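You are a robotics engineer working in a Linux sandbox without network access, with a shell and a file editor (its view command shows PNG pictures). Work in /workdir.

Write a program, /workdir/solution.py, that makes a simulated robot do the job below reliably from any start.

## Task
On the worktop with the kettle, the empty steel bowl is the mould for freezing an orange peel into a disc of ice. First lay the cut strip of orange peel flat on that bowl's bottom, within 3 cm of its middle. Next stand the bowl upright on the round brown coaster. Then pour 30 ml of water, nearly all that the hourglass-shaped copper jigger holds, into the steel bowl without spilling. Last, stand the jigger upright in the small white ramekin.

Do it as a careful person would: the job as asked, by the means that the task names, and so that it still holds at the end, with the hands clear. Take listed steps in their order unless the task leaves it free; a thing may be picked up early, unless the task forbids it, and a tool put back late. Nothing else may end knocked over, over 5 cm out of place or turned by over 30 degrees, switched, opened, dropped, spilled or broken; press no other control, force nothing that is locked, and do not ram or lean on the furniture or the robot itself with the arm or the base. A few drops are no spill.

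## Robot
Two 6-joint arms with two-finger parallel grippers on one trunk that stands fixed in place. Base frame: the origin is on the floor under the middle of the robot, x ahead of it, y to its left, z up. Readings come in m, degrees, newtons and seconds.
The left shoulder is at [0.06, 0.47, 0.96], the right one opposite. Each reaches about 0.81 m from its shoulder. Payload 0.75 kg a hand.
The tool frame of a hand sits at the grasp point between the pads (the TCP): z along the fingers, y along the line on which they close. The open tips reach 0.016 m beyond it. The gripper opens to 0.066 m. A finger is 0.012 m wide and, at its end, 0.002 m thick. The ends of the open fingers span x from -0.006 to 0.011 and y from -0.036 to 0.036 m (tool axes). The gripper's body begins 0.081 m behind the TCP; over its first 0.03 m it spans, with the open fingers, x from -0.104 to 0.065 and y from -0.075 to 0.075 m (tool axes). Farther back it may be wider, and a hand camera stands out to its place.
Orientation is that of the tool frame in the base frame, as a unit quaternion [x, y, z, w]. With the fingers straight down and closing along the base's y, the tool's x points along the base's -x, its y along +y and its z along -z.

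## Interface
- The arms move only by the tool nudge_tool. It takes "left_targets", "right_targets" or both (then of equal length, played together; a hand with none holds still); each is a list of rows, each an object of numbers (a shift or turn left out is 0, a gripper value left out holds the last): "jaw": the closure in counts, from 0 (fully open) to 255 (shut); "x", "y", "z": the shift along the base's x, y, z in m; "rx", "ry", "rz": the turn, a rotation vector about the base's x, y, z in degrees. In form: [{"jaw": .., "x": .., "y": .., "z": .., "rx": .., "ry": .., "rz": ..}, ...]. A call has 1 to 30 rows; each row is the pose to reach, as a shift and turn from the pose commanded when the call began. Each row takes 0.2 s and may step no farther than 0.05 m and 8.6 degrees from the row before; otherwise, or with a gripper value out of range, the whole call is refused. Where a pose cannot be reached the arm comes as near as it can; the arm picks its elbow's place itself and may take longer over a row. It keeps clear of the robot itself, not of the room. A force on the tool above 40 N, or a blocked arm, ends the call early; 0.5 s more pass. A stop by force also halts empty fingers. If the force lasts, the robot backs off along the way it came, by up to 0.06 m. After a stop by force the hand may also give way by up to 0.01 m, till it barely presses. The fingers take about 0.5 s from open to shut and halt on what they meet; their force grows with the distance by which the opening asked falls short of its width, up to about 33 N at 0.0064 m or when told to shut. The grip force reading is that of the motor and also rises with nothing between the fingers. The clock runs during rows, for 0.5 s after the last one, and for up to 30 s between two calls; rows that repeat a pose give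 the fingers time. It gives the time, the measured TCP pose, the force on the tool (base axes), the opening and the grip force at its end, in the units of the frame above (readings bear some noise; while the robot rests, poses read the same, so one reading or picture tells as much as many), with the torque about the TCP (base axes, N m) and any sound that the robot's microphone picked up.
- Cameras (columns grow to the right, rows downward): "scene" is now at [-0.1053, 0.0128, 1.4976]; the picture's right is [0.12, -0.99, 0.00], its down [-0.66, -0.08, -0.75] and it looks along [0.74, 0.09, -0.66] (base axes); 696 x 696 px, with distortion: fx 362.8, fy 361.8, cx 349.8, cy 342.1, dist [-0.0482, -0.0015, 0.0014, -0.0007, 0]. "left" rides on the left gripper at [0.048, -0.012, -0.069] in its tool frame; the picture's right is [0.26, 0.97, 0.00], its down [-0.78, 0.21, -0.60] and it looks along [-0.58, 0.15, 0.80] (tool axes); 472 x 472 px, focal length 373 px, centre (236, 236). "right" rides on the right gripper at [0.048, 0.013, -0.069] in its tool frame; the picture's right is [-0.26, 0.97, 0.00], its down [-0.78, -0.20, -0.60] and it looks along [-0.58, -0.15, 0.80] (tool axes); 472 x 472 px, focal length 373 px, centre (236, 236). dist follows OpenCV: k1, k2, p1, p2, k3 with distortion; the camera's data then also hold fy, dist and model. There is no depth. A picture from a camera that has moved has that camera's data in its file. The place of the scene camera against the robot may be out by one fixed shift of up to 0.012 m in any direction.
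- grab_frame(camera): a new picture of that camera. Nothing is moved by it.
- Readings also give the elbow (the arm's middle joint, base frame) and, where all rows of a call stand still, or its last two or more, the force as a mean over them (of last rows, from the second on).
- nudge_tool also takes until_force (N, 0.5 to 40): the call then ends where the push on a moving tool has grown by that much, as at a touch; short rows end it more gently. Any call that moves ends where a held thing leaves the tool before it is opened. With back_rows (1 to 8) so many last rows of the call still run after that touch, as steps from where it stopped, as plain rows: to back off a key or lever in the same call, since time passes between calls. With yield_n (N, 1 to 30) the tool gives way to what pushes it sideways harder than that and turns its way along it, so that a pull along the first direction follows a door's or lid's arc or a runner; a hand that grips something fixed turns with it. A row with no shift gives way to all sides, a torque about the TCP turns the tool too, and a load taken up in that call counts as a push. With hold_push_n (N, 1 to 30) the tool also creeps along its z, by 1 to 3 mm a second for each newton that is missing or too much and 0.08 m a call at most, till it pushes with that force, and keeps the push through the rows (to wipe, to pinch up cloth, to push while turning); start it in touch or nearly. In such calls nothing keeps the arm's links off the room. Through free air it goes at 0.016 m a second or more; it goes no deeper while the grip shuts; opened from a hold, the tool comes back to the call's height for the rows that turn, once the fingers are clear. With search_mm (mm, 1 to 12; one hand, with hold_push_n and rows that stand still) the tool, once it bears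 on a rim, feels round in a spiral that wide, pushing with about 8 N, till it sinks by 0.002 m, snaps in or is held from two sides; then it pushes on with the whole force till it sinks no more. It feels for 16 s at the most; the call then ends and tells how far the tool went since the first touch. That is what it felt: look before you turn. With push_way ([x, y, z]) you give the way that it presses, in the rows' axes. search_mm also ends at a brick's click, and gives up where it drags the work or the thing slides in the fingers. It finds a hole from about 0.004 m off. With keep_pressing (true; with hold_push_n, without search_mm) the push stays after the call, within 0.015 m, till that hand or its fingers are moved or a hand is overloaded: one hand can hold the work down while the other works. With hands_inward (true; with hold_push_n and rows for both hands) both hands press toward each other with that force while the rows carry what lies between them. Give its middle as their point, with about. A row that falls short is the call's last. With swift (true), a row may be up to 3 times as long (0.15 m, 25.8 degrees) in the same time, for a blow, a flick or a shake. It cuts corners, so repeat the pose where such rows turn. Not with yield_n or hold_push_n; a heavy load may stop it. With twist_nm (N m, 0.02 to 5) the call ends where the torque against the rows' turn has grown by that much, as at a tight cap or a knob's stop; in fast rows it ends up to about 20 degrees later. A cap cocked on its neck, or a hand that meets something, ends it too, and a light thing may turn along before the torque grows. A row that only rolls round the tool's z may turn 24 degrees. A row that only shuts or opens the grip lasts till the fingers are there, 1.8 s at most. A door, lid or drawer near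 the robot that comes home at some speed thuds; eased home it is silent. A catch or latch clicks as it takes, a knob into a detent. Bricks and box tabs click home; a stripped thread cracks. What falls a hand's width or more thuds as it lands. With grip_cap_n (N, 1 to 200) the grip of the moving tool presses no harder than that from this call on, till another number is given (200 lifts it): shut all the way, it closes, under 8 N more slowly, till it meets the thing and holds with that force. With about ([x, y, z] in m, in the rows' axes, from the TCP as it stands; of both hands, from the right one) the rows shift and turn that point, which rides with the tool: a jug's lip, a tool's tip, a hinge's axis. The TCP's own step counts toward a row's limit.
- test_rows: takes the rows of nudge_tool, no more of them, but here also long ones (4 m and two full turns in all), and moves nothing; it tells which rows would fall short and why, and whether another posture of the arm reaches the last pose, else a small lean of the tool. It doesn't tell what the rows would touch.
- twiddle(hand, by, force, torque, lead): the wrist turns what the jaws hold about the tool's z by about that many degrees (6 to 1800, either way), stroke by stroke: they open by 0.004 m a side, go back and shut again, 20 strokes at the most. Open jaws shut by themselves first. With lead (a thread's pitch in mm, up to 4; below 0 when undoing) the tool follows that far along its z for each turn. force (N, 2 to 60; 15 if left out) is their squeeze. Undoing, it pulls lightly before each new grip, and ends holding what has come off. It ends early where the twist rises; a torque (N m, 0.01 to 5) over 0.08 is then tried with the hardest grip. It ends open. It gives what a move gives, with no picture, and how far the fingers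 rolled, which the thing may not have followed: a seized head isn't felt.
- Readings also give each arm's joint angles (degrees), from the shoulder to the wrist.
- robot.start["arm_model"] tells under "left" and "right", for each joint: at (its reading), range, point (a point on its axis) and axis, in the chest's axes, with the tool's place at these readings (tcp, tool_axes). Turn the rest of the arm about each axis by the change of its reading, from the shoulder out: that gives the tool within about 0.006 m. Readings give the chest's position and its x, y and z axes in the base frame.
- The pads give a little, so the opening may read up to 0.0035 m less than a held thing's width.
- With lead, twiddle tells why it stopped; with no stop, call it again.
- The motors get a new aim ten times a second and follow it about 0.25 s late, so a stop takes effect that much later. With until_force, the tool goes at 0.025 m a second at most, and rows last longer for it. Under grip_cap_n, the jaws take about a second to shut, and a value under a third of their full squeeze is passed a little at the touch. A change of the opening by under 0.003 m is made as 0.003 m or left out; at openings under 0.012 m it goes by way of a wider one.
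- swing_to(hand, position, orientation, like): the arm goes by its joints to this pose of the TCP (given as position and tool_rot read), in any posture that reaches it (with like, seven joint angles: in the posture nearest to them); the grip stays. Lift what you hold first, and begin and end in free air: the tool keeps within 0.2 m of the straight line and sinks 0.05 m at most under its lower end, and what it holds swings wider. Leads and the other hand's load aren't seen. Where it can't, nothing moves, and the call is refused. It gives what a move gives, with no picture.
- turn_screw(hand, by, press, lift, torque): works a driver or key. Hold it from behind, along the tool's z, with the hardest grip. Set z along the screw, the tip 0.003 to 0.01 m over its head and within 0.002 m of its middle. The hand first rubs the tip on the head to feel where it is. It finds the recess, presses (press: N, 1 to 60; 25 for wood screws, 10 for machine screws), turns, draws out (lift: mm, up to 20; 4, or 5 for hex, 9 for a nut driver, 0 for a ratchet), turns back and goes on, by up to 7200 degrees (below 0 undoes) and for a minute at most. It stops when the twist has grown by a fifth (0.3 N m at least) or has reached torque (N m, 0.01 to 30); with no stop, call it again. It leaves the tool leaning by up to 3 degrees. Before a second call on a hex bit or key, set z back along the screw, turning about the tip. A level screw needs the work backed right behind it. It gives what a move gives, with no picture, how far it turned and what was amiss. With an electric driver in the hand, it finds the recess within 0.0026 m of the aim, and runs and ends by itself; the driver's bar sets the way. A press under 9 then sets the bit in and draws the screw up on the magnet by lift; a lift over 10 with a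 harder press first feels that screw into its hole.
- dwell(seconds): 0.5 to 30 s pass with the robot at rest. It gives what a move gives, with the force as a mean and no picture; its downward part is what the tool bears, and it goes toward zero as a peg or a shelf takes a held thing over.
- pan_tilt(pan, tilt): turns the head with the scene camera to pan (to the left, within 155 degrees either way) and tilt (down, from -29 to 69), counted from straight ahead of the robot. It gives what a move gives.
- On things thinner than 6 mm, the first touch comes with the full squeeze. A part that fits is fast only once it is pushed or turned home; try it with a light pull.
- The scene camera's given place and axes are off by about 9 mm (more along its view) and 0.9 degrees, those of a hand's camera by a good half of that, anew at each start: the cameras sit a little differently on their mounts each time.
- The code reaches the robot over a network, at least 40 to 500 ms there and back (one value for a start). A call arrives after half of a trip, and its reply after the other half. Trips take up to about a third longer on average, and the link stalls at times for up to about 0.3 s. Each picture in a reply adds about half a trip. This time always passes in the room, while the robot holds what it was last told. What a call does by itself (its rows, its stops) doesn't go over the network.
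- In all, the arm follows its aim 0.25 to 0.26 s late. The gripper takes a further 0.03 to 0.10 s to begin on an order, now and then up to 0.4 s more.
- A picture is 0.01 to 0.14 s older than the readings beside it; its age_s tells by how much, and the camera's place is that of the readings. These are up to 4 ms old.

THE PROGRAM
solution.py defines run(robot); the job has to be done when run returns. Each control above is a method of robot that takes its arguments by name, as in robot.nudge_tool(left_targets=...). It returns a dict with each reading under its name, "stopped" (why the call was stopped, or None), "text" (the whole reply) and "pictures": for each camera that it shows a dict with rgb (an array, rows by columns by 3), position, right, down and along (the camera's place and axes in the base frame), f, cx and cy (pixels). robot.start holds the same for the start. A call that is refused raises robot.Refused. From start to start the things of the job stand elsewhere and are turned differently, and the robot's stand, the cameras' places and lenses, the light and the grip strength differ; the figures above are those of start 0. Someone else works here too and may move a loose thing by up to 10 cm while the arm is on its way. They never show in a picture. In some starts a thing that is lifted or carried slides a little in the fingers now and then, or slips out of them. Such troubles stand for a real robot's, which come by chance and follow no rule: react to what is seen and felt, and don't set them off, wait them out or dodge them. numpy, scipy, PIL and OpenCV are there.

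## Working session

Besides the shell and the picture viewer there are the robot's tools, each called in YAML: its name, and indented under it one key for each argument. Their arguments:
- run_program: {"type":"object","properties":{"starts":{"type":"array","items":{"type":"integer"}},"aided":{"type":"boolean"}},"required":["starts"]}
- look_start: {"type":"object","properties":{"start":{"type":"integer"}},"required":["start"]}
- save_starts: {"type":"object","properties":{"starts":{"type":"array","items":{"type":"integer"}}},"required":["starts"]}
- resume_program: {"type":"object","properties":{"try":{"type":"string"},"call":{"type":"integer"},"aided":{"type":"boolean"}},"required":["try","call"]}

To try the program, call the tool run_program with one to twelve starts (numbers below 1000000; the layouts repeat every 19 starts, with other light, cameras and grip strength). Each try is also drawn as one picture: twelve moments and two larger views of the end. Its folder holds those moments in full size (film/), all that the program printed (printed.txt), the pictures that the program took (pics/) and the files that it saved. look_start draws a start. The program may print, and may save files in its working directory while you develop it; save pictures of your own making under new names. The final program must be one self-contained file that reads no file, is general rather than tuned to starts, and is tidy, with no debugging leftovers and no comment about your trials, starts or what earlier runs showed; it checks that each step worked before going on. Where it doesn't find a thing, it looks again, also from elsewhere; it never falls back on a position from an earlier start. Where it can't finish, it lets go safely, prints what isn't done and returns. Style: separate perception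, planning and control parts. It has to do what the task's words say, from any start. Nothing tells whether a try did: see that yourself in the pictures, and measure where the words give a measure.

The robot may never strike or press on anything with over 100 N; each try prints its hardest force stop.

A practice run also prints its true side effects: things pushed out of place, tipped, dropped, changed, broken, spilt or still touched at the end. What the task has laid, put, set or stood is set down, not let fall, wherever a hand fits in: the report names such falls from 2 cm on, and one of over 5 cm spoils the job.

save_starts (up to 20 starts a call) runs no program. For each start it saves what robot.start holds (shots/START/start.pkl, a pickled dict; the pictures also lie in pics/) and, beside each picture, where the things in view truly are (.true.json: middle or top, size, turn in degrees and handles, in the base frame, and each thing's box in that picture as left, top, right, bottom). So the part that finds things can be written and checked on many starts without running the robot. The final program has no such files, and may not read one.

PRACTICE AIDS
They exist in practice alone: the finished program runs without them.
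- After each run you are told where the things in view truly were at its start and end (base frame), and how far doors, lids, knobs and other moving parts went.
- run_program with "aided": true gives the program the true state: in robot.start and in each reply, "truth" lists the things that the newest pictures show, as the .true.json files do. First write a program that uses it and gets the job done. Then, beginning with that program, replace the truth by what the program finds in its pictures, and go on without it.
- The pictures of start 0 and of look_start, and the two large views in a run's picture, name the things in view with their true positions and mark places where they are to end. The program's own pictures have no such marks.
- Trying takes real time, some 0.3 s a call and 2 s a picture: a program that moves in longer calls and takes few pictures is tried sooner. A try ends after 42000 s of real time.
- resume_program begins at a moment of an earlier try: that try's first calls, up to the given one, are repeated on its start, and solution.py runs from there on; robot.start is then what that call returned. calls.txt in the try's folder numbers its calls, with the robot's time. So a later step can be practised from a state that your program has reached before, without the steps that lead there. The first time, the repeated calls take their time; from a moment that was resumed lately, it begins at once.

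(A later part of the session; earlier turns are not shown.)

```bash
cd /workdir && cat src/d_plan.py
```

```text
# ======================================================================================================
# Planning
# ======================================================================================================

JIGGER = SHAPES["jigger"]
MARGIN = 0.025          # clearance that is sought between a hand and other things
SAG = 0.01              # by so much a carried thing may slide down in the fingers
PEEL_OPENING, SLIDE_OPENING, BOWL_OPENING, JIGGER_OPENING = 0.066, 0.012, 0.04, 0.052
JIGGER_GRIP = 0.056     # height at which the jigger is gripped, just over its waist
JIGGER_WAIST = 0.024
JIGGER_TAPER = 0.336    # growth of its width with height there
THROW = 0.015           # the stream lands about so far ahead of the jigger's lip
POUR_STATIONS = 13
BOWL_BERTH = ((0.04, 0.06, 0.068, 0.094, 0.1), (0.02, 0.04, 0.067, 0.067, 0.008))     # least height by radius
# Rolling the peel over: the fingertips' way as (ahead of its last place, height, the fingers' pitch).
ROLL = ((0.075, 0.05, 88), (0.075, 0.05, 65), (0.075, 0.052, 42), (0.075, 0.05, 19),
        (0.045, 0.038, 24), (0.015, 0.026, 32), (0.0, 0.016, 40))
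ROLL_GROUND = (np.arange(0.39, 0.6, 0.03), np.arange(0.0, 0.31, 0.03))               # x and y of places for it

Plan = namedtuple("Plan", "cost poses")


def water_in_jigger(height, tilt=0.0):
    """Millilitres in the jigger when the water meets its lowest wall `height` over the foot."""
    step = 0.0002
    heights = np.arange(JIGGER_BOTTOM + step / 2, JIGGER.height, step)
    radii = JIGGER.radius_at(heights) - JIGGER_WALL
    shore = (heights - height) / np.tan(np.radians(max(tilt, 1e-3))) + JIGGER.radius_at(height) - JIGGER_WALL
    shore = np.clip(shore / radii, -1, 1)
    return 1e6 * step * float((radii ** 2 * (np.arccos(shore) - shore * np.sqrt(1 - shore ** 2))).sum())


def water_line(millilitres):
    """Height over the foot up to which so much water fills the upright jigger."""
    heights = np.linspace(JIGGER_BOTTOM, JIGGER.height, 40)
    return float(np.interp(millilitres, [water_in_jigger(height) for height in heights], heights))


def tilt_to_keep(millilitres):
    """Tilt at which the jigger pours out all but so much."""
    tilts = np.arange(85.0, 20.0, -0.5)
    return float(np.interp(millilitres, [water_in_jigger(JIGGER.height, tilt) + 1e-6 * (90 - tilt)
                                         for tilt in tilts], tilts))


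def load_points(load):
    if load is None:
        return np.zeros((0, 3))
    if load.name == "peel":
        return load.pose.to_outer(Shape.circle(-0.008, 0.032, 12))
    return load.pose.to_outer(SHAPES[load.name].surface(16))


def hold_for(tool, foot):
    """Pose in the tool frame of a thing that stands upright at `foot`."""
    return tool.inverse() @ standing(foot)


def facing(hold):
    """The same hold of a round thing, with its x axis turned the way that the fingers point."""
    return Pose(hold.p, hold.R @ about_z(heading(hold.R[2])))


def pouring_course(hold, tilt, way):
    """Tool poses in the bowl's frame that tilt the jigger towards the heading `way`, and the lip's mean height.

    They begin well over the rim; the stream lands in the middle, from as low as the jigger and the hand allow.
    """
    body = np.vstack(GRIPPER_PARTS + [finger_points(JIGGER_WAIST)] + [hold.to_outer(
        Shape.circle(h, JIGGER.radius_at(h), 12)) for h in np.linspace(0, JIGGER.height, 13)])
    lip, tools, heights = -THROW * level(way), [], []
    angles = np.linspace(0, tilt, POUR_STATIONS)
    for angle in angles:
        R = turn(angle * level(way + 90))
        tools.append(Pose(lip - R @ (JIGGER.radius * level(way) + JIGGER.height * UP), R) @ hold.inverse())
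        points = tools[-1].to_outer(body)
        heights.append((np.interp(np.hypot(points[:, 0], points[:, 1]), *BOWL_BERTH) - points[:, 2]).max())
    heights[0] = SHAPES["bowl"].height + MARGIN + SAG + JIGGER.height
    for k in range(1, len(angles)):
        heights[k] = max(heights[k:] + [heights[k - 1] - 0.003 * angles[1]])
    course = [tool.shifted(UP * height) for tool, height in zip(tools, heights)]
    return course, np.mean(heights[len(angles) // 2:])


class Planner:
    """Chooses poses and paths for one arm, clear of what the World holds."""

    def __init__(self, world, side):
        self.world, self.side = world, side

    def bearing(self, point):
        return heading(point - SHOULDERS[self.side])

    def _obstacles(self, skip):
        things = [(self.world.foot(name), SHAPES[name].radius, SHAPES[name].height)
                  for name in self.world.known if name not in skip and name in ("bowl", "jigger", "ramekin")]
        rows = [(*foot[:2], radius, foot[2] + height) for foot, radius, height in
                things + list(self.world.fixtures.values())]
        return np.array(rows).reshape(-1, 4)

    def _gauge(self, width, load, skip, floor):
        """A function that gives the clearance of the arm at some joint angles."""
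        hand = np.vstack(GRIPPER_PARTS + [finger_points(width), load_points(load)])
        x, y, radius, top = self._obstacles(skip).T

        def clearance(q):
            elbow, wrist, tool = arm_chain(self.side, q)
            points = np.vstack([tool.to_outer(hand), link_points(elbow, wrist)])
            beside = np.hypot(points[:, :1] - x, points[:, 1:2] - y) - radius
            above = points[:, 2:] - top
            apart = np.where((beside > 0) & (above > 0), np.hypot(beside, above), np.maximum(beside, above))
            return min(apart.min(initial=1), points[:, 2].min() - floor)

        return clearance

    def _best(self, options, now, width, load=None, skip=(), extra=None):
        """The cheapest of the options (cost, poses) that is in reach and clear, or None."""
        clearance, best = self._gauge(width, load, skip, TOP - MARGIN), None
        for cost, poses in sorted(options, key=lambda option: option[0]):
            if best and cost >= best.cost:
                break
            joints = np.array([joints_for(self.side, pose) for pose in poses])
            room = joint_room(joints)
            if room < 0 or np.abs(np.diff(joints, axis=0)).max(initial=0) > 60:
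                continue
            cost += 0.3 * max(0, 10 - room) + 0.012 * np.abs(joints[0] - now).sum()
            if best and cost >= best.cost:
                continue
            clear = min(clearance(q) for q in joints)
            cost += 300 * max(0, MARGIN - clear) + (extra(poses) if extra else 0)
            if clear > 0.002 and cost < (best.cost if best else 1e3):
                best = Plan(cost, poses)
        return best

    # ---- paths ----

    def straight(self, start, goal):
        """Joint angles along the straight line from the joint angles `start` to the pose `goal`."""
        first = tool_pose(self.side, start)
        distance, angle = first.apart(goal)
        parts = np.linspace(0, 1, int(max(distance / 0.012, angle / 4)) + 2)
        return np.array([start] + [joints_for(self.side, first.towards(goal, part)) for part in parts[1:]])

    def swept(self, start, goal):
        end = joints_for(self.side, goal)
        return np.linspace(start, end, int(np.abs(end - start).max() / 2.5) + 2)

    def _ways(self, start, goal, level_only):
        """Candidate paths as lists of legs, the lowest and shortest first."""
        first = tool_pose(self.side, start)
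        low, aside = max(first.p[2], goal.p[2]), np.cross(UP, unit(goal.p - first.p))
        stations = [[]]
        for rise in (0, 0.03, 0.06, 0.1, 0.15):
            ends = [Pose(at_height(pose.p, low + rise), pose.R) for pose in (first, goal)]
            stations += [ends, ends[:1], ends[1:]]
            stations += [[ends[0], ends[0].towards(ends[1], 0.5).shifted(aside * by), ends[1]]
                         for by in (0.05, -0.05, 0.11, -0.11)]
        for vias, kind in itertools.product(stations, (self.straight,) if level_only else (self.straight, self.swept)):
            legs, q = [], start
            for pose in vias + [goal]:
                legs.append(kind(q, pose))
                q = legs[-1][-1]
            yield legs

    def route(self, start, goal, width, load, skip=()):
        """Legs of joint angles that lead to `goal` clear of all things; a vessel stays level."""
        load = load and Load(load.name, load.pose.shifted(-SAG * load.pose.R[:, 2]))
        clearance = self._gauge(width, load, skip, TOP)
        ends = [start, joints_for(self.side, goal)]
        tight = [(tool_pose(self.side, q).p, clearance(q)) for q in ends]
        least_room = min(0, joint_room(np.array(ends))) - 2
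        best, best_spare = None, -0.012
        for legs in self._ways(start, goal, load and load.name != "peel"):
            path = np.vstack(legs)
            if joint_room(path) < least_room or np.abs(np.diff(path, axis=0)).max() > 20:
                continue
            spare = 1
            for q in path:
                here = tool_pose(self.side, q).p
                need = min([MARGIN] + [clear + 0.3 * np.linalg.norm(here - end) for end, clear in tight])
                spare = min(spare, clearance(q) - need)
                if spare <= best_spare:
                    break
            if spare > best_spare:
                best, best_spare = legs, spare
            if spare > -0.003:
                break
        if best is None:
            raise Trouble("there is no clear way for the %s arm" % self.side)
        return best

    # ---- poses ----

    def rest(self):
        return Pose(SHOULDERS[self.side] * [0, 1.06, 0] + [0.28, 0, TOP + 0.25], pointing(0, 88))

    def drawn_back(self, pose, by):
        """The pose that lies back along the fingers by that much, or as far as the arm reaches."""
        poses = [pose.shifted(-part * by * pose.R[:, 2]) for part in np.linspace(1, 0, 8)]
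        return next((back for back in poses if joint_room(joints_for(self.side, back)) > -4), pose)

    def aside(self, load, now):
        """A pose that keeps a load upright and the arm out of the scene camera's view of the things."""
        options = []
        for x, out, z, yaw in itertools.product((0.34, 0.42), (0.95, 0.8), (0.06, 0.14), range(0, 360, 20)):
            foot = np.array([x, out * SHOULDERS[self.side][1], TOP + z])
            options.append((10 * (x + z - out), [Pose(foot, about_z(yaw)) @ load.pose.inverse()]))
        return self._best(options, now, JIGGER_OPENING, load)

    def view_of(self, point, distance, pitch, mount, now):
        """A pose from which the hand's camera sees `point`, with the fingers about `pitch` below level."""
        target = mount.to_outer(unit([0, -0.15, 1]) * distance)
        options = []
        for more, swing, far in itertools.product((0, -10, -20, -30, 10), (0, 25, -25, 50, -50), (1, 1.25, 0.8)):
            R = pointing(self.bearing(point) + swing, pitch + more)
            pose = Pose(point - R @ (mount.p + (target - mount.p) * far), R)
            if pose.p[2] < TOP + 0.24:
                options.append((abs(more) / 5 + abs(swing) / 25 + 10 * abs(far - 1), [pose]))
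        return self._best(options, now, OPEN)

    def _coaster_cost(self, poses):
        """Cost of the gripper's body coming down near the coaster."""
        body = np.vstack([pose.to_outer(part) for pose in poses for part in GRIPPER_PARTS]) - self.world.foot("coaster")
        near = np.hypot(body[:, 0], body[:, 1]) < SHAPES["coaster"].radius + 0.015
        return 1000 * max(0, MARGIN - body[near, 2].min(initial=1))

    def peel_pick_aslant(self, now):
        """Poses over and at the peel, leaning so that the wrist can then stand it on its broad end and beyond."""
        foot, options = self.world.foot("peel"), []
        for lean, turned, flip in itertools.product((38, 33, 26, 18, 8), (0, 10, -10, 20, -20), (0, 180)):
            azimuth = self.world.peel_axis + turned + flip
            R = pointing(azimuth, 90 + lean)
            grasp = Pose(foot - TIP * R[:, 2] + UP * 0.001 + 0.01 * level(azimuth), R)
            options.append((38 - lean + abs(turned) / 2 + flip / 40, [grasp.shifted(UP * 0.05), grasp]))
        return self._best(options, now, PEEL_OPENING, None, (), self._coaster_cost)

    def _free_radius(self, point):
        """Distance from a point of the worktop to the nearest thing on it."""
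        return min(gap(point, self.world.foot(name)) - SHAPES[name].radius - max(0, SHAPES[name].height - 0.06)
                   for name in self.world.known - {"peel"})

    def peel_roll(self, now):
        """Poses that stand a peel which is held aslant on its end, and draw it over on to its other side."""
        options = []
        for x, y, swing in itertools.product(*ROLL_GROUND, (45, 60, 75, 90, 105, -45, -60, -75, -90, -105)):
            place = np.array([x, y, TOP])
            azimuth = self.bearing(place) + swing
            free = min(self._free_radius(place + ahead * level(azimuth)) for ahead in (-0.005, 0.05))
            if free > 0.035:
                axes = [pointing(azimuth, pitch) for _, _, pitch in ROLL]
                poses = [Pose(place + ahead * level(azimuth) + height * UP - TIP * R[:, 2], R)
                         for (ahead, height, _), R in zip(ROLL, axes)]
                way = gap(poses[0].p, tool_pose(self.side, now).p)
                options.append((10 * way + 2000 * max(0, 0.085 - free) ** 2, poses))
        return self._best(options, now, PEEL_OPENING, None, (), self._coaster_cost)

    def peel_pick(self, now):
        """Poses over and at the peel, leaning no more than its way into the bowl needs."""
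        foot, options = self.world.foot("peel"), []
        for lean, turned, flip in itertools.product((0, 10, -10, 20, -20, 30, -30), (0, 10, -10, 20, -20), (0, 180)):
            R = pointing(self.world.peel_axis + turned + flip, 90 + lean)
            grasp = Pose(foot - TIP * R[:, 2] + UP * 0.006 * abs(np.sin(np.radians(lean))), R)
            options.append((abs(lean) / 4 + abs(turned) / 3, [grasp.shifted(UP * 0.065), grasp]))
        onward = {}

        def laying(poses):
            key = round(poses[1].R[2, 0], 2)
            if key not in onward:
                onward[key] = self.peel_lay(Load("peel", hold_for(poses[1], foot)), now)
            return onward[key].cost if onward[key] else 500

        return self._best(options, now, PEEL_OPENING, None, (), laying)

    def _rim_cost(self, poses):
        """Cost of the gripper's body coming near the bowl's rim at the second of these poses."""
        body = poses[1].to_outer(np.vstack(GRIPPER_PARTS)) - self.world.foot("bowl")
        near_rim = np.abs(np.hypot(body[:, 0], body[:, 1]) - SHAPES["bowl"].radius) < 0.022
        spare = body[near_rim, 2].min(initial=1) - SHAPES["bowl"].height
        return 1e3 if spare < 0.003 else 400 * max(0, 0.015 - spare)

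    def peel_lay(self, load, now):
        """Poses over the bowl and with the peel on its bottom."""
        bottom = self.world.foot("bowl") + UP * FLOORS["bowl"]
        outward, options = level(self.bearing(bottom)), []
        for yaw, short, tip in itertools.product(range(0, 360, 15), (0, 0.008), (0, 10, 20)):
            peel = Pose(bottom - short * outward, turn(-tip * np.cross(UP, outward)) @ about_z(yaw))
            lay = peel.shifted(UP * 0.03 * np.sin(np.radians(tip))) @ load.pose.inverse()
            options.append((300 * short + tip, [lay.shifted(UP * 0.078), lay]))
        return self._best(options, now, PEEL_OPENING, load, ("bowl",), self._rim_cost)

    def peel_slide(self, now):
        """Poses over a peel that lies in the bowl, with the fingertips on it, and with it in the bowl's middle."""
        foot, options = self.world.foot("peel"), []
        way = at_height(self.world.foot("bowl") - foot, 0)
        for lean, swing in itertools.product((0, 10, 20, 30), range(-90, 91, 30)):
            R = turn(-lean * level(self.bearing(foot) + 90)) @ pointing(self.bearing(foot) + swing, 90)
            touch = Pose(foot + UP * 0.003 - TIP * R[:, 2], R)
            options.append((lean / 4 + 2 * abs(R[:, 1] @ unit(way)),
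                            [touch.shifted(UP * 0.07 + way / 2), touch, touch.shifted(way)]))
        return self._best(options, now, SLIDE_OPENING, None, ("bowl",), self._rim_cost)

    def bowl_pick(self, now):
        """Poses over and at the bowl's rim, at a place from which it can be stood on the coaster."""
        foot, options = self.world.foot("bowl"), []
        for swing, lean, flip in itertools.product(range(-100, 101, 20), (6, 14, 22, 30), (90, -90)):
            inward = level(self.bearing(foot) + swing)
            R = turn(-lean * np.cross(UP, inward)) @ pointing(heading(inward) + flip, 90)
            grasp = Pose(foot - 0.0785 * inward + UP * 0.047, R)
            options.append((abs(swing) / 25 + (lean - 6) / 3, [grasp.shifted(-0.055 * R[:, 2]), grasp]))
        onward = {}

        def standing_cost(poses):
            key = round(poses[1].R[2, 1], 2)
            if key not in onward:
                load = Load("bowl", hold_for(poses[1], foot))
                onward[key] = self.bowl_stand(load, joints_for(self.side, poses[1]))
            return onward[key].cost if onward[key] else 1e3

        return self._best(options, now, BOWL_OPENING, None, ("bowl",), standing_cost)

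    def bowl_stand(self, load, now):
        """Poses over the coaster, with the bowl on it, and clear of its rim again."""
        foot = self.world.foot("coaster") + UP * FLOORS["coaster"]
        for x, y, radius, _ in self._obstacles(("bowl",)):
            spare = gap(foot, (x, y)) - radius - SHAPES["bowl"].radius
            foot = foot + unit(foot - [x, y, foot[2]]) * np.clip(0.018 - spare, 0, 0.006)
        options = []
        for yaw in range(0, 360, 10):
            stand = Pose(foot, about_z(yaw)) @ load.pose.inverse()
            options.append((0, [stand.shifted(UP * 0.03), stand, stand.shifted(-0.05 * stand.R[:, 2])]))
        return self._best(options, now, BOWL_OPENING, load, ("bowl",))

    def jigger_pick(self, now, tilt):
        """Poses before and at the jigger, for a hold that allows pouring (unless tilt is None) and standing it."""
        foot, options = self.world.foot("jigger"), []
        for swing, pitch in itertools.product(range(-72, 73, 8), (32, 38, 26)):
            R = pointing(self.bearing(foot) + swing, pitch)
            grasp = Pose(foot + UP * JIGGER_GRIP + 0.002 * level(self.bearing(foot) + swing), R)
            options.append((abs(swing) / 25 + abs(pitch - 33) / 3,
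                            [grasp.shifted(-0.075 * R[:, 2]), grasp.shifted(-0.035 * R[:, 2]), grasp]))
        onward = {}

        def later_cost(poses):
            q = joints_for(self.side, poses[-1])
            key = (round(poses[-1].R[2, 2], 2), q[3] > 0)
            if key not in onward:
                load = Load("jigger", hold_for(poses[-1], foot))
                plans = [self.jigger_stand(load, q)] + ([self.pour(load, q, tilt)] if tilt else [])
                onward[key] = sum(plan.cost if plan else 1e3 for plan in plans)
            return onward[key]

        in_ramekin = self.world.floor_under("jigger") > TOP + FLOORS["coaster"]
        return self._best(options, now, JIGGER_OPENING, None, ("jigger", "ramekin")[:1 + in_ramekin], later_cost)

    def pour(self, load, now, tilt):
        """Poses from upright over the bowl to `tilt`, at even steps, that pour into its middle."""
        aim, hold, options = self.world.foot("bowl"), facing(load.pose), []
        for way in (30, 45, 60, 75, 90, -30, -45, -60, -75, -90):
            course, fall = pouring_course(hold, tilt, way)
            for swing in range(-96, 97, 8):
                frame = Pose(aim, about_z(self.bearing(aim) + swing))
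                options.append((abs(swing) / 40 + 400 * (fall - 0.08), [frame @ tool for tool in course]))
        return self._best(options, now, JIGGER_WAIST, load, ("bowl", "jigger"), self._stretch_cost)

    def _stretch_cost(self, poses):
        """Cost of a nearly straight elbow, at which the joints' friction reads as a force that stops the arm."""
        return 0.5 * max(0, 50 - min(joints_for(self.side, pose)[2] for pose in poses))

    def jigger_stand(self, load, now):
        """Poses over the ramekin, with the jigger in it, and drawn back from it."""
        foot = self.world.foot("ramekin") + UP * FLOORS["ramekin"]
        grip, bearing, options = facing(load.pose).inverse(), self.bearing(foot), []
        for swing, short in itertools.product(range(-72, 73, 8), (0, 0.006)):
            stand = Pose(foot - short * level(bearing), about_z(bearing + swing)) @ grip
            options.append((abs(swing) / 25 + 300 * short,
                            [stand.shifted(UP * 0.065), stand, stand.shifted(UP * 0.012 - 0.09 * stand.R[:, 2])]))
        return self._best(options, now, JIGGER_OPENING, None, ("jigger", "ramekin"), self._stretch_cost)

    def way_on(self, load, course):
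        """Joint angles that right the jigger after a pouring course, on the way to the ramekin if there is one."""
        back = [joints_for(self.side, pose.shifted(UP * 0.035)) for pose in course[-3:3:-1]]
        stand = "ramekin" in self.world.known and self.jigger_stand(load, back[-1])
        if stand:
            with suppress(Trouble):
                return np.vstack(back[:3] + self.route(back[3], stand.poses[0], JIGGER_WAIST, load))
        return np.array(back + [joints_for(self.side, course[0])])
```

```bash
cd /workdir && cat src/e_arm.py
```

```text
# ======================================================================================================
# Control
# ======================================================================================================

QUICK, BRISK, CALM, SLOW = 0.036, 0.026, 0.018, 0.007       # paces, in m a row
DEAD_BAND = np.array([0.12, 0.7, 0.35, 0.2, 0.3, 0.05])     # by so much a joint's aim must lead it against friction
FINEST = np.array([0.07, 0.07, 0.08, 0.25, 0.2, 0.4])       # no joint is turned back for less than this
HELD_WIDTHS = {"bowl": (0.0009, 0.015), "jigger": (0.015, 0.042)}


def jaw_rows(widths):
    return [{"jaw": float(np.clip(255 * (1 - width / OPEN), 0, 255))} for width in widths]


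class Link:
    """Calls the robot and keeps its newest readings."""

    def __init__(self, robot):
        self.robot, self.readings = robot, robot.start

    def call(self, control, **arguments):
        try:
            reply = getattr(self.robot, control)(**arguments)
        except self.robot.Refused as refusal:
            raise Trouble("%s was refused: %s" % (control, refusal))
        if "left_position" in reply:
            self.readings = reply
        return reply

    def picture(self, camera):
        return self.call("grab_frame", camera=camera)["pictures"][camera]

    def pose(self, side):
        return Pose(np.array(self.readings[side + "_position"]),
                    Rotation.from_quat(self.readings[side + "_tool_rot"]).as_matrix())

    def width(self, side):
        return self.readings[side + "_width"]


class Arm:
    """Moves one arm so that its true joint angles, as the World knows them, follow a path."""

    def __init__(self, link, world, side):
        self.link, self.world, self.side = link, world, side
        self.planner = Planner(world, side)
        self.queued = []        # rows for the fingers that go before the next move
        self._start_afresh()

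    def _start_afresh(self):
        self.aim = joints_for(self.side, self.link.pose(self.side))
        self.lead = np.zeros(6)

    @property
    def joints(self):
        return joints_for(self.side, self.link.pose(self.side)) + self.world.joint_errors(self.side)

    @property
    def pose(self):
        return tool_pose(self.side, self.joints)

    @property
    def width(self):
        return self.link.width(self.side)

    @property
    def load(self):
        return self.world.loads[self.side]

    @property
    def load_tilt(self):
        return angle_between((self.pose @ self.load.pose).R[:, 2], UP)

    def is_near(self, goal):
        return gap(self.pose.p, goal.p) < 0.018 and np.less(self.pose.apart(goal), (0.028, 12)).all()

    def _nudge(self, rows, **options):
        before, width = self.joints, self.width
        rows, self.queued = self.queued + rows, []
        reply = self.link.call("nudge_tool", **{self.side + "_targets": rows}, **options)
        self.world.arm_moved(self.side, np.abs(self.joints - before).max())
        if self.load and self.load.name == "jigger":        # its cone parts the fingers as it slides down
            slide = np.clip((self.width - width) / JIGGER_TAPER, -0.001, SAG)
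            self.world.loads[self.side] = Load("jigger", self.load.pose.shifted(-slide * self.load.pose.R[:, 2]))
        if reply["stopped"] or any("out of reach" in key for key in reply):
            self._start_afresh()
        if reply["stopped"]:
            raise Halted("the %s arm was stopped: %s" % (self.side, reply["stopped"]))

    def _aim_along(self, aims):
        """Sends joint aims as rows of tool poses."""
        steps = [self.aim]
        for aim in aims:
            distance, angle = tool_pose(self.side, steps[-1]).apart(tool_pose(self.side, aim))
            steps.extend(np.linspace(steps[-1], aim, int(max(distance / 0.044, angle / 7.5)) + 2)[1:])
        for first in range(1, len(steps), 30):
            origin, rows = tool_pose(self.side, self.aim), []
            for self.aim in steps[first:first + 30]:
                pose = tool_pose(self.side, self.aim)
                values = [*(pose.p - origin.p), *rotvec(pose.R @ origin.R.T)]
                rows.append(dict(zip(("x", "y", "z", "rx", "ry", "rz"), map(float, values))))
            self._nudge(rows)

    def _pass_through(self, stations):
        """One row for each of these joint angles, with each joint led against its friction."""
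        turning_point, aims = self.joints, []
        offset = self.aim - self.lead - turning_point
        for q in stations:
            moving = np.abs(q - turning_point) > FINEST
            self.lead = np.where(moving, np.sign(q - turning_point) * DEAD_BAND, self.lead)
            turning_point = np.where(moving, q, turning_point)
            aims.append(q + offset + self.lead)
        self._aim_along(aims)

    def follow(self, path, pace, stride=24):
        """Goes along a path of joint angles, and makes up for the lag after every `stride` rows."""
        poses = [tool_pose(self.side, q) for q in path]
        lengths = [max(distance, angle / 170, np.abs(change).max() / 260) + 1e-9 for (distance, angle), change in
                   zip((a.apart(b) for a, b in zip(poses, poses[1:])), np.diff(path, axis=0))]
        along = np.concatenate([[0], np.cumsum(lengths)])
        time = np.linspace(0, 1, int(along[-1] / pace) + 2)[1:]
        eased = (time - 0.07 * np.sin(2 * np.pi * time)) * along[-1]
        stations = np.column_stack([np.interp(eased, along, column) for column in np.transpose(path)])
        for chunk in np.array_split(stations, -(-len(stations) // stride)):
            self._pass_through(chunk)

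    def settle(self, goal, tolerance):
        for _ in range(7):
            distance, angle = self.pose.apart(goal)
            if distance < tolerance and angle < 0.4 + 400 * tolerance:
                return
            self.follow(self.planner.swept(self.joints, goal), SLOW)
        if self.pose.apart(goal)[0] > 0.008 + tolerance:
            raise Trouble("the %s arm does not get to its place" % self.side)

    def glide(self, goal, tolerance=0.0018, pace=SLOW):
        """A short straight move close to things."""
        path = self.planner.straight(self.joints, goal)
        if joint_room(path[-1]) < -8 or np.abs(np.diff(path, axis=0)).max() > 25:
            raise Trouble("the %s arm cannot reach that far" % self.side)
        self.follow(path, pace, stride=4)
        self.settle(goal, tolerance)

    def travel(self, goal, skip=()):
        """A move of any length round the things that are in the way."""
        for leg in self.planner.route(self.joints, goal, self.width, self.load, skip):
            if np.abs(leg[-1] - self.joints).max() > 0.5:
                self.follow(np.vstack([self.joints, leg[1:]]), CALM if self.load else BRISK, 10)
                self.settle(tool_pose(self.side, leg[-1]), 0.006)

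    def sweep(self, poses, pace, stride=24):
        """Straight moves through these poses, without a stop."""
        path = [self.joints]
        for pose in poses:
            path.extend(self.planner.straight(path[-1], pose)[1:])
        self.follow(np.array(path), pace, stride)

    def dash(self, goal):
        """Like travel, in one go and less exactly, for a hand that has nothing to spill."""
        if not self.is_near(goal):
            self.follow(np.vstack(self.planner.route(self.joints, goal, self.width, self.load)), QUICK)

    def lower(self, goal, beyond):
        """Feels down to `goal`, and up to `beyond` further; tells whether it met something, and then rests on it."""
        step, held_back, free_offset = 0.003, 0.0, self.aim - self.lead - self.joints
        for _ in range(60):
            z = self.pose.p[2]
            if z < goal.p[2] - beyond + 0.001:
                return False
            self._pass_through([joints_for(self.side, Pose(at_height(goal.p, z - step), goal.R))])
            missing = step - (z - self.pose.p[2])
            held_back = max(0.0, held_back + missing - 0.0007)
            if held_back == 0:
                free_offset = self.aim - self.lead - self.joints
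            if held_back > np.interp(z - goal.p[2], (0.005, 0.015), (0.0035, 0.02)):     # joints stick at times
                break
        self.lead = np.zeros(6)
        self._aim_along([self.joints + free_offset])
        return True

    def set_jaws(self, width, force=200, step=OPEN):
        steps = max(1, int(abs(width - self.width) / step))
        self._nudge(jaw_rows([*np.linspace(self.width, width, steps + 1)[1:], width, width]), grip_cap_n=force)

    def open_and_sweep(self, widths, poses, pace):
        self.queued = jaw_rows(widths)
        self.sweep(poses, pace)
```

```bash
cd /workdir && cat src/f_job.py
```

```text
# ======================================================================================================
# The job
# ======================================================================================================

POUR = 30.0             # ml
CLINGING = 6.5          # ml that stay in a briefly tilted jigger beyond what its shape holds
FILLS = POUR / np.array([1, 0.82, 0.7])     # ml of which POUR is "nearly all": the least, the likeliest, the most
PEEL_BENDS = 0.8, 0.72  # the peel is held by its own spring, bent to this share of its width: at first, at last
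LIGHT_GRIP = 7          # N
GENTLY = 0.0032         # m a row by which the fingers let go
POUR_PACE = 0.014       # m a row: the jigger empties in about four seconds
ATTEMPTS = 8


def need(plan, what):
    if plan is None:
        raise Trouble("there is no reachable and clear pose to " + what)
    return plan.poses


def pouring_tilt(water):
    """Tilt at which a jigger that holds so many ml gives POUR."""
    return tilt_to_keep(max(water - POUR - CLINGING, 0.1)) + np.clip(POUR + CLINGING - water - 1, 0, 3)


class Job:
    def __init__(self, robot):
        self.link, self.world = Link(robot), World()
        self.eyes = Eyes(self.link, self.world)
        self.arms = {side: Arm(self.link, self.world, side) for side in SHOULDERS}
        self.taken_at, self.peel_picks = {}, 0
        self.jigger_arm, self.water, self.poured = None, None, False

    # ---- looking ----

    def sees(self, camera, name):
        return name in self.eyes.look(camera, name)[1]

    def turn_head(self, pan, tilt):
        if np.abs(np.subtract(self.link.readings["head pan, tilt"], (pan, tilt))).max() > 1:
            self.link.call("pan_tilt", pan=pan, tilt=tilt)
            self.world.head_moved()

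    def free_arms(self):
        return [arm for arm in self.arms.values() if not arm.load]

    def rest(self, *arms):
        for arm in arms:
            if arm.load:
                arm.travel(need(arm.planner.aside(arm.load, arm.joints), "hold the %s aside" % arm.load.name)[0])
            else:
                arm.travel(arm.planner.rest())

    def look_from(self, arm, point, distance, pitch, *wanted):
        """Points a hand's camera at a place and looks; returns the View and the names of the things seen."""
        arm.set_jaws(OPEN)
        plan = arm.planner.view_of(point, distance, pitch, self.eyes.mounts[arm.side], arm.joints)
        if plan:
            arm.travel(plan.poses[0])
        return self.eyes.look(arm.side, *wanted)

    def find(self, name):
        """Looks for a thing from ever more places until it is seen."""
        if self.sees("scene", name):
            return
        self.rest(*self.arms.values())
        if self.sees("scene", name):
            return
        spots = [at_height((0.48, y), TOP) for y in (0.1, -0.15, 0.33, -0.33)]
        spots[:0] = [self.world.foot(thing) for thing in (name, "bowl")[:1 + (name == "peel")]
                     if thing in self.world.known]
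        for spot in spots:
            arm = min(self.free_arms(), key=lambda free: gap(SHOULDERS[free.side], spot))
            found = name in self.look_from(arm, spot, 0.3, 85, name)[1]
            self.rest(arm)
            if found:
                return
            self.world.known.discard(name)
            if self.sees("scene", name):
                return
        for pan in (25, -25):
            self.turn_head(pan, 42)
            found = self.sees("scene", name)
            self.turn_head(0, 45)
            if found:
                return
        raise Trouble("the %s is not to be seen" % name)

    def survey(self):
        """Clears the view, finds all things, and lets each hand's camera learn how its arm really stands."""
        self.turn_head(0, 45)
        self.eyes.look("scene", "jigger")
        for arm in self.arms.values():
            self.eyes.look(arm.side)
            self.rest(arm)
        self.world.known.clear()
        self.eyes.view("scene").spot_fixtures()
        self.eyes.look("scene", *THINGS)
        for name in THINGS:
            if name not in self.world.known:
                self.find(name)

    def get_bearings(self, arm, *names):
        """A look from afar with the wall's tiles in view, which tells the errors of the joints."""
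        middle = np.mean([self.world.foot(name) for name in names], axis=0)
        self.look_from(arm, middle + UP * 0.06, 0.36, 62, *names)

    def close_in(self, arm, name, plan, what, roughly=False):
        """Goes to the first pose of a plan and looks again, until the thing is where the plan has it."""
        go = arm.dash if roughly else arm.travel
        for _ in range(5):
            if name not in self.world.known:
                self.find(name)
            go(need(plan(), what)[0])
            seen = self.sees("scene", name)
            if not (seen and roughly):
                seen |= self.sees(arm.side, name)
            if not seen:
                before = self.world.foot(name)
                self.find(name)
                if gap(before, self.world.foot(name)) > 0.01:
                    continue
                go(need(plan(), what)[0])
            poses = need(plan(), what)
            if arm.is_near(poses[0]):
                return poses
        raise Trouble("the %s does not stay in its place" % name)

    def shift_of(self, name, *cameras):
        """Looks at a thing once more, just before a hand gets to it; returns by how much its place has changed."""
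        before = self.world.foot(name)
        for camera in cameras:
            self.eyes.look(camera, name)
        shift = self.world.foot(name) - before
        if np.linalg.norm(shift) > 0.012:
            raise Trouble("the %s has been moved" % name)
        return shift

    # ---- taking and letting go ----

    def holds(self, arm, name):
        if name == "peel":
            return self.eyes.peel_between_fingers(arm.side)
        least, most = HELD_WIDTHS[name]
        return least < arm.width < most

    def take(self, arm, name, rise):
        """Lifts what the closed fingers hold, and checks that it comes along."""
        if not self.holds(arm, name):
            raise Trouble("the fingers missed the " + name)
        hold = hold_for(arm.pose, self.world.foot(name))
        if name != "bowl":
            hold = hold.shifted([0, -(hold.p + hold.R[:, 2] * JIGGER_GRIP * (name == "jigger"))[1], 0])
        self.world.loads[arm.side], self.taken_at[arm.side] = Load(name, hold), arm.pose
        self.world.known.discard(name)
        self.world.arm_moved(arm.side, 15)
        lifted = arm.pose.shifted(UP * rise)
        try:
            arm.glide(lifted, 0.004)
        except Halted:
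            self.check_hold(arm)
            arm.glide(lifted, 0.004)
        self.check_hold(arm)

    def check_hold(self, arm):
        if not self.holds(arm, arm.load.name):
            raise Trouble("the %s has slipped from the fingers" % arm.load.name)

    def forget_load(self, arm):
        self.world.put(arm.load.name, (arm.pose @ arm.load.pose).p, 0.02)
        self.world.loads[arm.side] = None

    def let_go(self, arm, back):
        """Opens the fingers, and draws them back along their length."""
        name = arm.load.name
        self.forget_load(arm)
        if name == "jigger":
            raised = arm.pose.shifted(UP * 0.012)
            arm.open_and_sweep([arm.width + 0.005, JIGGER_OPENING, JIGGER_OPENING],
                               [raised, arm.planner.drawn_back(raised, back)], CALM)
        else:
            arm.set_jaws(PEEL_OPENING if name == "peel" else 0.025, step=GENTLY)
            arm.glide(arm.planner.drawn_back(arm.pose, back), 0.008, 0.6 * CALM)

    def recover(self):
        """Brings each hand clear of the things after a step went wrong."""
        for arm in self.arms.values():
            if arm.load and not self.holds(arm, arm.load.name):
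                self.forget_load(arm)
            pose = arm.pose
            if arm.load:
                arm.glide(pose.shifted(UP * np.clip(TOP + 0.06 - (pose @ arm.load.pose).p[2], 0, 0.04)), 0.006)
            elif pose.p[2] < TOP + 0.09:
                arm.set_jaws(max(arm.width + 0.012, 0.046), step=GENTLY)
                arm.glide(pose.shifted(UP * 0.01), 0.004)
                arm.glide(arm.planner.drawn_back(arm.pose, 0.065), 0.008)

    def put_back(self, arm):
        """Sets what the hand holds down where it was taken from."""
        spot = self.taken_at[arm.side]
        arm.travel(spot.shifted(UP * 0.03))
        arm.lower(spot, 0.008)
        self.let_go(arm, 0.07)

    def empty_hands(self, but):
        for arm in self.arms.values():
            if arm.load and arm.load.name != but:
                self.put_back(arm)

    # ---- the peel ----

    def peel_lies_right(self, within=0.02):
        return {"peel", "bowl"} <= self.world.known and gap(self.world.foot("peel"), self.world.foot("bowl")) < within

    def pick_peel(self, arm, plan):
        arm.set_jaws(PEEL_OPENING)
        over, grasp = self.close_in(arm, "peel", lambda: plan(arm.joints), "take the peel")
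        arm.glide(over.towards(grasp, 0.3), 0.004)
        grasp = grasp.shifted(self.shift_of("peel", arm.side))
        arm.glide(grasp.shifted(UP * 0.012), 0.0025)
        if arm.lower(grasp, 0.01):
            self.note_touch(arm, grasp.p[2])
        self.peel_picks += 1
        with suppress(Halted):      # the robot takes a peel that bends for a lost one
            arm.set_jaws(np.interp(self.peel_picks, (2, 4), PEEL_BENDS) * self.world.peel_width, LIGHT_GRIP)
        self.take(arm, "peel", 0.025)

    def note_touch(self, arm, z):
        """Tells the World that the TCP is at height z, unless that is far from what it holds."""
        read, keys = joints_for(arm.side, self.link.pose(arm.side)), [arm.side + " joints", arm.side + " slop"]

        def misses(state):
            return (tool_pose(arm.side, read + self.world.joint_errors(arm.side, state)).p[2:] - z) / 0.002

        if self.world.surprise(keys, misses) < 3:
            self.world.correct(keys, misses)

    def roll_peel(self, arm):
        poses = need(arm.planner.peel_roll(arm.joints), "turn the peel over")
        arm.travel(poses[0])
        self.eyes.look("scene")
        self.check_hold(arm)
        arm.sweep(poses[1:4], CALM, 4)
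        arm.settle(poses[3], 0.003)
        with suppress(Halted):      # the robot takes a peel that turns in the fingers for a lost one
            arm.sweep(poses[4:], SLOW, 3)
        self.world.loads[arm.side], self.peel_picks = None, 0
        self.world.put("peel", arm.pose.to_outer(UP * TIP), 0.02)
        arm.set_jaws(PEEL_OPENING, step=GENTLY)
        arm.glide(arm.pose.shifted(UP * 0.06), 0.008, CALM)

    def turn_peel(self):
        """Turns the peel skin side up, so that it will rest on its edge and not rock in the water."""
        arm = self.arms["left"]
        if not arm.load:
            if self.taken_at:
                self.find("peel")
            self.get_bearings(arm, "peel", "bowl", "coaster")
            self.look_at_peel(arm)
            if self.world.skin_up or self.peel_lies_right(SHAPES["bowl"].radius):
                return
            self.pick_peel(arm, arm.planner.peel_pick_aslant)
        self.roll_peel(arm)
        self.look_at_peel(arm)
        if not self.world.skin_up:
            raise Trouble("the peel has not turned over")

    def look_at_peel(self, arm):
        if "peel" not in self.look_from(arm, self.world.foot("peel"), 0.21, 85, "peel")[1]:
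            self.find("peel")
            self.look_from(arm, self.world.foot("peel"), 0.21, 85, "peel")

    def set_peel_down(self, arm):
        over, lay = self.close_in(arm, "bowl", lambda: arm.planner.peel_lay(arm.load, arm.joints), "lay the peel")
        self.check_hold(arm)
        arm.glide(over, 0.004)
        arm.glide(lay.shifted(UP * 0.014), 0.003)
        lay = lay.shifted(self.shift_of("bowl", "scene"))
        if arm.lower(lay.shifted(UP * 0.004), 0.0):
            arm.glide(arm.pose.shifted(UP * 0.002), 0.003)
        self.let_go(arm, 0.075)

    def slide_peel(self, arm):
        """Draws a peel that lies off the middle of the bowl there, under the fingertips."""
        arm.set_jaws(OPEN)
        _, touch, middle = self.close_in(arm, "peel", lambda: arm.planner.peel_slide(arm.joints), "slide the peel")
        arm.set_jaws(SLIDE_OPENING)
        arm.glide(touch.shifted(UP * 0.014), 0.003)
        arm.lower(touch, 0.008)
        arm.follow(arm.planner.straight(arm.joints, Pose(at_height(middle.p, touch.p[2] - 0.003), middle.R)), SLOW, 3)
        for name in ("bowl", "peel"):
            self.world.put(name, self.world.foot("bowl"), 0.015)
        arm.glide(middle.shifted(UP * 0.07), 0.008)

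    def lay_peel(self):
        arm = self.arms["left"]
        if not arm.load:
            if not self.sees(arm.side, "peel"):
                self.find("peel")
            if self.peel_lies_right():
                return
        if not arm.load and self.peel_lies_right(SHAPES["bowl"].radius):
            self.slide_peel(arm)
        else:
            if not arm.load:
                self.look_at_peel(arm)
                self.pick_peel(arm, arm.planner.peel_pick)
            self.set_peel_down(arm)
        if not (self.sees(arm.side, "peel")
                or "peel" in self.look_from(arm, self.world.foot("bowl"), 0.22, 88, "peel", "bowl")[1]):
            self.find("peel")
        if not self.peel_lies_right():
            raise Trouble("the peel does not lie in the middle of the bowl")

    # ---- the bowl ----

    def bowl_stands_right(self, within=0.014):
        return ({"bowl", "coaster"} <= self.world.known
                and gap(self.world.foot("bowl"), self.world.foot("coaster")) < within)

    def pick_bowl(self, arm):
        arm.set_jaws(BOWL_OPENING)
        over, grasp = self.close_in(arm, "bowl", lambda: arm.planner.bowl_pick(arm.joints), "take the bowl")
        arm.glide(over.towards(grasp, 0.35), 0.003)
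        grasp = grasp.shifted(self.shift_of("bowl", arm.side))
        arm.glide(grasp)
        arm.set_jaws(0, LIGHT_GRIP)
        arm.set_jaws(0)
        self.world.known.discard("peel")
        self.take(arm, "bowl", 0.03)

    def stand_bowl(self):
        arm = self.arms["left"]
        self.empty_hands(but="bowl")
        if not arm.load:
            self.find("bowl")
            if self.bowl_stands_right():
                return
            self.pick_bowl(arm)
        for _ in range(4):
            self.eyes.look("scene", "coaster")
            over, stand, _ = need(arm.planner.bowl_stand(arm.load, arm.joints), "stand the bowl on the coaster")
            if arm.pose.apart(over)[0] < 0.012:
                break
            arm.travel(over)
            self.check_hold(arm)
        arm.glide(stand.shifted(UP * 0.016), 0.002)
        arm.lower(stand, 0.002)
        self.let_go(arm, 0.055)
        self.eyes.look(arm.side, "bowl")
        self.look_from(arm, self.world.foot("bowl"), 0.26, 88, "bowl", "peel")
        self.rest(arm)
        if "bowl" not in self.eyes.look("scene", "bowl", "coaster")[1]:
            self.find("bowl")
        if not self.bowl_stands_right():
            raise Trouble("the bowl does not stand on the middle of the coaster")

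    # ---- the jigger ----

    def choose_jigger_arm(self, tilt):
        plans = {side: arm.planner.jigger_pick(arm.joints, tilt) for side, arm in self.arms.items()}
        costs = {side: plan.cost + 8 * (side == "left") for side, plan in plans.items() if plan}
        if not costs:
            raise Trouble("neither arm can work the jigger")
        arm = self.arms[min(costs, key=costs.get)]
        self.rest(*(other for other in self.arms.values() if other is not arm))
        return arm

    def measure_water(self, arm):
        """Millilitres in the jigger, from the water's line on its wall."""
        amounts = []
        lowest, highest = water_line(FILLS[0]), water_line(FILLS[-1])
        for pitch, distance in ((88, 0.15), (80, 0.13), (96, 0.14), (72, 0.15), (84, 0.17)):
            mouth = self.world.foot("jigger") + UP * (JIGGER.height - 0.02)
            view, seen = self.look_from(arm, mouth, distance, pitch, "jigger")
            height = "jigger" in seen and water_height(view.picture, view.sightings["jigger"].pose, lowest, highest)
            amounts += [water_in_jigger(height)] if height else []
            if len(amounts) > 1 and np.diff(sorted(amounts)).min() < 1.5:
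                break
        return float(np.median(amounts if len(amounts) > 1 else amounts + [FILLS[1]]))

    def pick_jigger(self, tilt):
        self.find("jigger")
        arm = self.jigger_arm = self.choose_jigger_arm(tilt)
        self.get_bearings(arm, "jigger", "ramekin")
        if tilt and not self.water:
            self.water = self.measure_water(arm)
        arm.set_jaws(JIGGER_OPENING)
        before, near, grasp = self.close_in(arm, "jigger", lambda: arm.planner.jigger_pick(arm.joints, tilt),
                                            "take the jigger")
        arm.glide(before, 0.004)
        arm.glide(near, 0.003)
        grasp = grasp.shifted(self.shift_of("jigger", arm.side))
        arm.glide(grasp)
        arm.glide(grasp.shifted(self.shift_of("jigger", arm.side)))
        arm.set_jaws(0, LIGHT_GRIP)
        arm.set_jaws(0)
        self.take(arm, "jigger", 0.02)
        self.eyes.look(arm.side)

    def tilt_through(self, arm, stations, pace, stride):
        """Carries the jigger through these poses of its own, however it sits in the fingers by now."""
        tools = [station @ facing(arm.load.pose).inverse() for station in stations]
        arm.follow(np.array([arm.joints] + [joints_for(arm.side, tool) for tool in tools]), pace, stride)
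        self.check_hold(arm)
        return tools[-1]

    def pour_water(self):
        if self.poured:
            return
        if not (self.jigger_arm and self.jigger_arm.load):
            if "peel" in self.world.known and not self.peel_lies_right(0.026):
                self.lay_peel()
            self.stand_bowl()
            self.pick_jigger(pouring_tilt(self.water or FILLS[1]))
        arm, tilt = self.jigger_arm, pouring_tilt(self.water)
        poses = self.close_in(arm, "bowl", lambda: arm.planner.pour(arm.load, arm.joints, tilt), "pour")
        if not self.bowl_stands_right(0.022):
            self.put_back(arm)
            raise Trouble("the bowl no longer stands on the coaster")
        course = [pose @ facing(arm.load.pose) for pose in poses]
        dry = 1 + int(np.clip(tilt_to_keep(self.water) - 8, 0, 32) / tilt * (len(course) - 1))
        arm.settle(self.tilt_through(arm, course[:dry], CALM, 6), 0.004)
        try:
            shift = self.shift_of("bowl", arm.side, "scene")
        except Trouble:
            self.tilt_through(arm, course[:1], CALM, 6)
            raise
        course = [station.shifted(shift) for station in course]
        way_on = arm.planner.way_on(arm.load, [station @ facing(arm.load.pose).inverse() for station in course])
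        self.tilt_through(arm, course[dry:], POUR_PACE, 24)
        for _ in range(3):
            if arm.load_tilt > tilt - 2:
                break
            self.tilt_through(arm, course[-1:], SLOW, 24)
        self.poured = arm.load_tilt > tilt - 4
        if not self.poured:
            self.tilt_through(arm, course[::-1], CALM, 24)
            raise Trouble("the jigger was not tilted far enough")
        arm.follow(np.vstack([arm.joints, way_on]), QUICK)

    def jigger_stands_right(self):
        return ({"jigger", "ramekin"} <= self.world.known
                and gap(self.world.foot("jigger"), self.world.foot("ramekin")) < 0.033)

    def stand_jigger(self):
        if not (self.jigger_arm and self.jigger_arm.load):
            self.find("jigger")
            if self.jigger_stands_right():
                return
            self.pick_jigger(None)
        arm = self.jigger_arm
        over, stand, _ = self.close_in(arm, "ramekin", lambda: arm.planner.jigger_stand(arm.load, arm.joints),
                                       "stand the jigger in the ramekin", roughly=True)
        self.check_hold(arm)
        arm.sweep([over.shifted(UP * -0.01), stand], 0.6 * CALM)
        for _ in range(3):
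            if arm.pose.p[2] > stand.p[2] + 0.006:
                arm.sweep([stand], SLOW)
        if arm.pose.p[2] > stand.p[2] + 0.012:
            raise Trouble("the jigger has not gone down to the ramekin's floor")
        self.let_go(arm, 0.1)
        if not self.sees(arm.side, "jigger"):
            self.find("jigger")
        if not self.jigger_stands_right():
            raise Trouble("the jigger does not stand in the ramekin")

    # ---- the whole ----

    def attempt(self, *steps):
        """Does these steps, with a few tries; returns None, or else why the last try failed."""
        reasons = []
        for _ in range(ATTEMPTS):
            try:
                if reasons:
                    self.recover()
                if len(reasons) > 1 and reasons[-1] == reasons[-2]:     # a new hold may do better
                    self.empty_hands(but=None)
                for step in steps:
                    step()
                return None
            except Trouble as trouble:
                reasons.append(str(trouble))
                print("Trouble:", trouble)
        return reasons[-1]

    def run(self):
        steps = [("find the things", self.survey),
                 ("turn the peel over", lambda: self.attempt(self.turn_peel)),      # the job goes on without it
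                 ("lay the peel in the bowl", self.lay_peel),
                 ("stand the bowl on the coaster", self.stand_bowl),
                 ("pour the water", self.pour_water),
                 ("stand the jigger in the ramekin", self.stand_jigger)]
        for number, (_, step) in enumerate(steps):
            reason = self.attempt(step)
            if reason:
                self.attempt(self.recover, lambda: self.empty_hands(but=None), lambda: self.rest(*self.free_arms()))
                print("Not done: %s (%s)." % (", ".join(task for task, _ in steps[number:]), reason))
                return
        print("Done.")


def run(robot):
    Job(robot).run()
```

```bash
cd /workdir && cat build.sh; ls dev shots runs | head -200; cat dev/t20.py; cat dev/t40.py; cat dev/t42.py; cat dev/rl.py; cat dev/sub.py
```

```text
#!/bin/bash
cd /workdir
cat src/[a-f]_*.py > solution.py
[ "$1" = dev ] && cat dev/hooks.py >> solution.py
python3 -c "compile(open('solution.py').read(),'s','exec')"
dev:
D.pkl
F.pkl
base.py
col.py
crop.py
e1.py
e2.py
e3.py
e4.py
e5.py
fing.py
fit0.py
g1.py
g2.py
g3.py
hooks.py
lib.py
m1.py
m10.py
m11.py
m12.py
m16.py
m2.py
m9.py
mkseed.py
mkx.py
mock.py
mont.py
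p1.py
par.py
plans.py
px.sh
r1.py
rl.py
s1.py
s143.py
s155.py
s383.py
s389.py
s57.py
seed.py
sub.py
t1.py
t10.py
t11.py
t12.py
t13.py
t14.py
t15.py
t16.py
t17.py
t2.py
t20.py
t21.py
t22.py
t3.py
t30.py
t31.py
t32.py
t33.py
t34.py
t35.py
t36.py
t37.py
t38.py
t39.py
t4.py
t40.py
t41.py
t42.py
t5.py
t6.py
t7.py
t8.py
t9.py
v1.py
v10.py
v11.py
v12.py
v13.py
v14.py
v15.py
v2.py
v3.py
v4.py
v5.py
v6.py
v7.py
v8.py
v9.py
w1.py
wet.py
x1.py
x10.py
x11.py
x12.py
x13.py
x14.py
x15.py
x16.py
x2.py
x3.py
x4.py
x5.py
x6.py
x7.py
x8.py
x9.py

runs:
002_start0
003_start0
003_start12
003_start14
004_start12
005_start12
006_start12
006_start15
006_start18
006_start9
007_start12
008_start12
009_start12
010_start12
011_start12
012_start12
013_start12
014_start12
015_start12
016_start12
017_start12
018_start12
019_start12
020_start12
021_start12
022_start12
023_start12
024_start12
025_start12
026_start101
026_start115
026_start116
027_start115
028_start115
029_start190
029_start191
029_start193
029_start194
029_start195
029_start197
029_start198
029_start199
029_start200
029_start201
029_start203
029_start204
031_start31
031_start50
032_start107
032_start126
032_start145
032_start164
032_start183
032_start202
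032_start221
032_start240
032_start31
032_start50
032_start69
032_start88
033_start0
033_start1
033_start2
033_start3
033_start4
033_start5
033_start6
033_start7
034_start107
034_start126
034_start145
034_start164
034_start183
034_start202
034_start221
034_start240
034_start31
034_start50
034_start69
034_start88
035_start0
035_start1
035_start13
035_start14
035_start16
035_start2
035_start3
035_start4
035_start5
from lib import *
np.set_printoptions(suppress=True, precision=0, linewidth=200)
def world_of(s):
    T = json.load(open(glob.glob(f'../shots/{s}/pics/*scene.true.json')[0])); T = T if isinstance(T, list) else T['things']; T = {t['name']: t for t in T}
    w = World()
    for n, N in NAMES.items(): w.put(n, np.array(T[N]['centre']), 0.002)
    c = np.array(T['orange peel']['corners']); w.peel_axis = heading(c[1] + c[2] - c[0] - c[3]); w.peel_axis = 23
    p = w.foot('peel'); w.fixtures['kettle'] = (p + [0.24, -0.5, 0], 0.11, 0.25); w.fixtures['fruit'] = (p + [0.33, -0.16, 0], 0.115, 0.09)
    return w
if __name__ == '__main__':
  for s in range(19):
    w = world_of(s); P = Planner(w, 'left'); foot = w.foot('peel')
    now = joints_for('left', Pose(foot + UP * 0.12, pointing(P.bearing(foot), 85)))
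    t = time.time(); pick = P.peel_pick_aslant(now)
    if not pick: print(s, 'no pick'); continue
    legs0 = P.route(now, pick.poses[0], OPEN, None)
    g = pick.poses[1]; load = Load('peel', hold_for(g, foot)); q = joints_for('left', g.shifted(UP * 0.025)); w.known.discard('peel')
    t1 = time.time(); roll = P.peel_roll(q); t2 = time.time()
    if not roll: print(s, 'no roll'); continue
    legs = P.route(q, roll.poses[0], 0.035, load); path = np.vstack(legs); top = max((tool_pose('left', x) @ load.pose).p[2] for x in path) - TOP
    Q = np.array([joints_for('left', p) for p in roll.poses]); tip = roll.poses[-1].to_outer(UP * TIP)
    full = np.vstack([P.straight(a, b) for a, b in zip(Q, roll.poses[1:])])
    print(s, 'axis %.0f pick %.1f az %.0f q' % (w.peel_axis, pick.cost, heading(-g.R[:, 2])), q, '| roll %.1f' % roll.cost, (tip[:2] * 100), 'az %.0f' % heading(roll.poses[-1].R[:, 2]), Q[0], Q[3], 'room %.0f legs %d top %.3f t %.1f %.1f' % (joint_room(full), len(legs), top, t1 - t, t2 - t1))
from rl import *
import sys, collections
np.set_printoptions(suppress=True,linewidth=200)
D=pickle.load(open('F.pkl','rb')); R=collections.defaultdict(list); t=time.time()
for run,side,call,p,m,w in D:
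    pic=Picture(p); pic.camera=Pose(*m); P=locate_fingers(pic,w)
    if P is None: print('none',run,side,call); continue
    R[run,side].append(np.append(P.p@m[1]*1000,rotvec(P.R)@m[1]))
print(time.time()-t)
for side in SHOULDERS:
    M=np.array([np.mean(v,0) for k,v in R.items() if k[1]==side]); print(side,'mean',M.mean(0).round(2),'sd',M.std(0).round(2),'within',np.sqrt(np.mean([np.var(v,0) for k,v in R.items() if k[1]==side and len(v)>2],0)).round(2))
for k,v in R.items():
    if (np.ptp(v,axis=0)>[1,1,2,1.5,1.5,1]).any(): print(k,np.round(v,1))
from t20 import *
for s in range(19):
    w = world_of(s); P = Planner(w, 'left'); foot = w.foot('peel')
    now = joints_for('left', Pose(foot + UP * 0.12, pointing(P.bearing(foot), 85))); out='%2d %s c%s '%(s,(foot[:2]*100),(w.foot('coaster')-foot)[:2]*100)
    for lean in (38,33,26,18,8):
        o=[]
        for turned in (0,10,-10,20,-20):
            az=w.peel_axis+turned; R=pointing(az,90+lean); g=Pose(foot - TIP * R[:, 2] + UP * 0.001 + 0.01 * level(az), R)
            o.append((abs(turned)/2,[g.shifted(UP*0.05),g]))
        p=P._best(o,now,OPEN,None,(),P._coaster_cost); out+=' %d:%s'%(lean,'%.1f'%p.cost if p else '-')
        if lean==38: q=joints_for('left',o[0][1][0])
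    print(out,q)
from lib import *
exec(open('/workdir/dev/seed.py').read())
import copy
class FakeLink(Link):
    def __init__(self, l): self.readings, self.pic = l['readings'], l['pic']
    def picture(self, camera): return self.pic
def looks(run): return [_un(l) for l in pickle.load(open(glob.glob(f'/workdir/runs/{run}*/looks.pkl')[0], 'rb'))['looks']]
def eyes_of(l):
    w = World(); w.__dict__.update(copy.deepcopy(l['world'])); e = Eyes(FakeLink(l), w); e.mounts = dict(l['mounts']); e.finger_checks = dict(l['checks']); return e
def sub(p,*pairs):
    s=open('/workdir/src/'+p).read()
    for a,b in pairs:
        assert s.count(a)==1,(p,a,s.count(a))
        s=s.replace(a,b)
    open('/workdir/src/'+p,'w').write(s)
```

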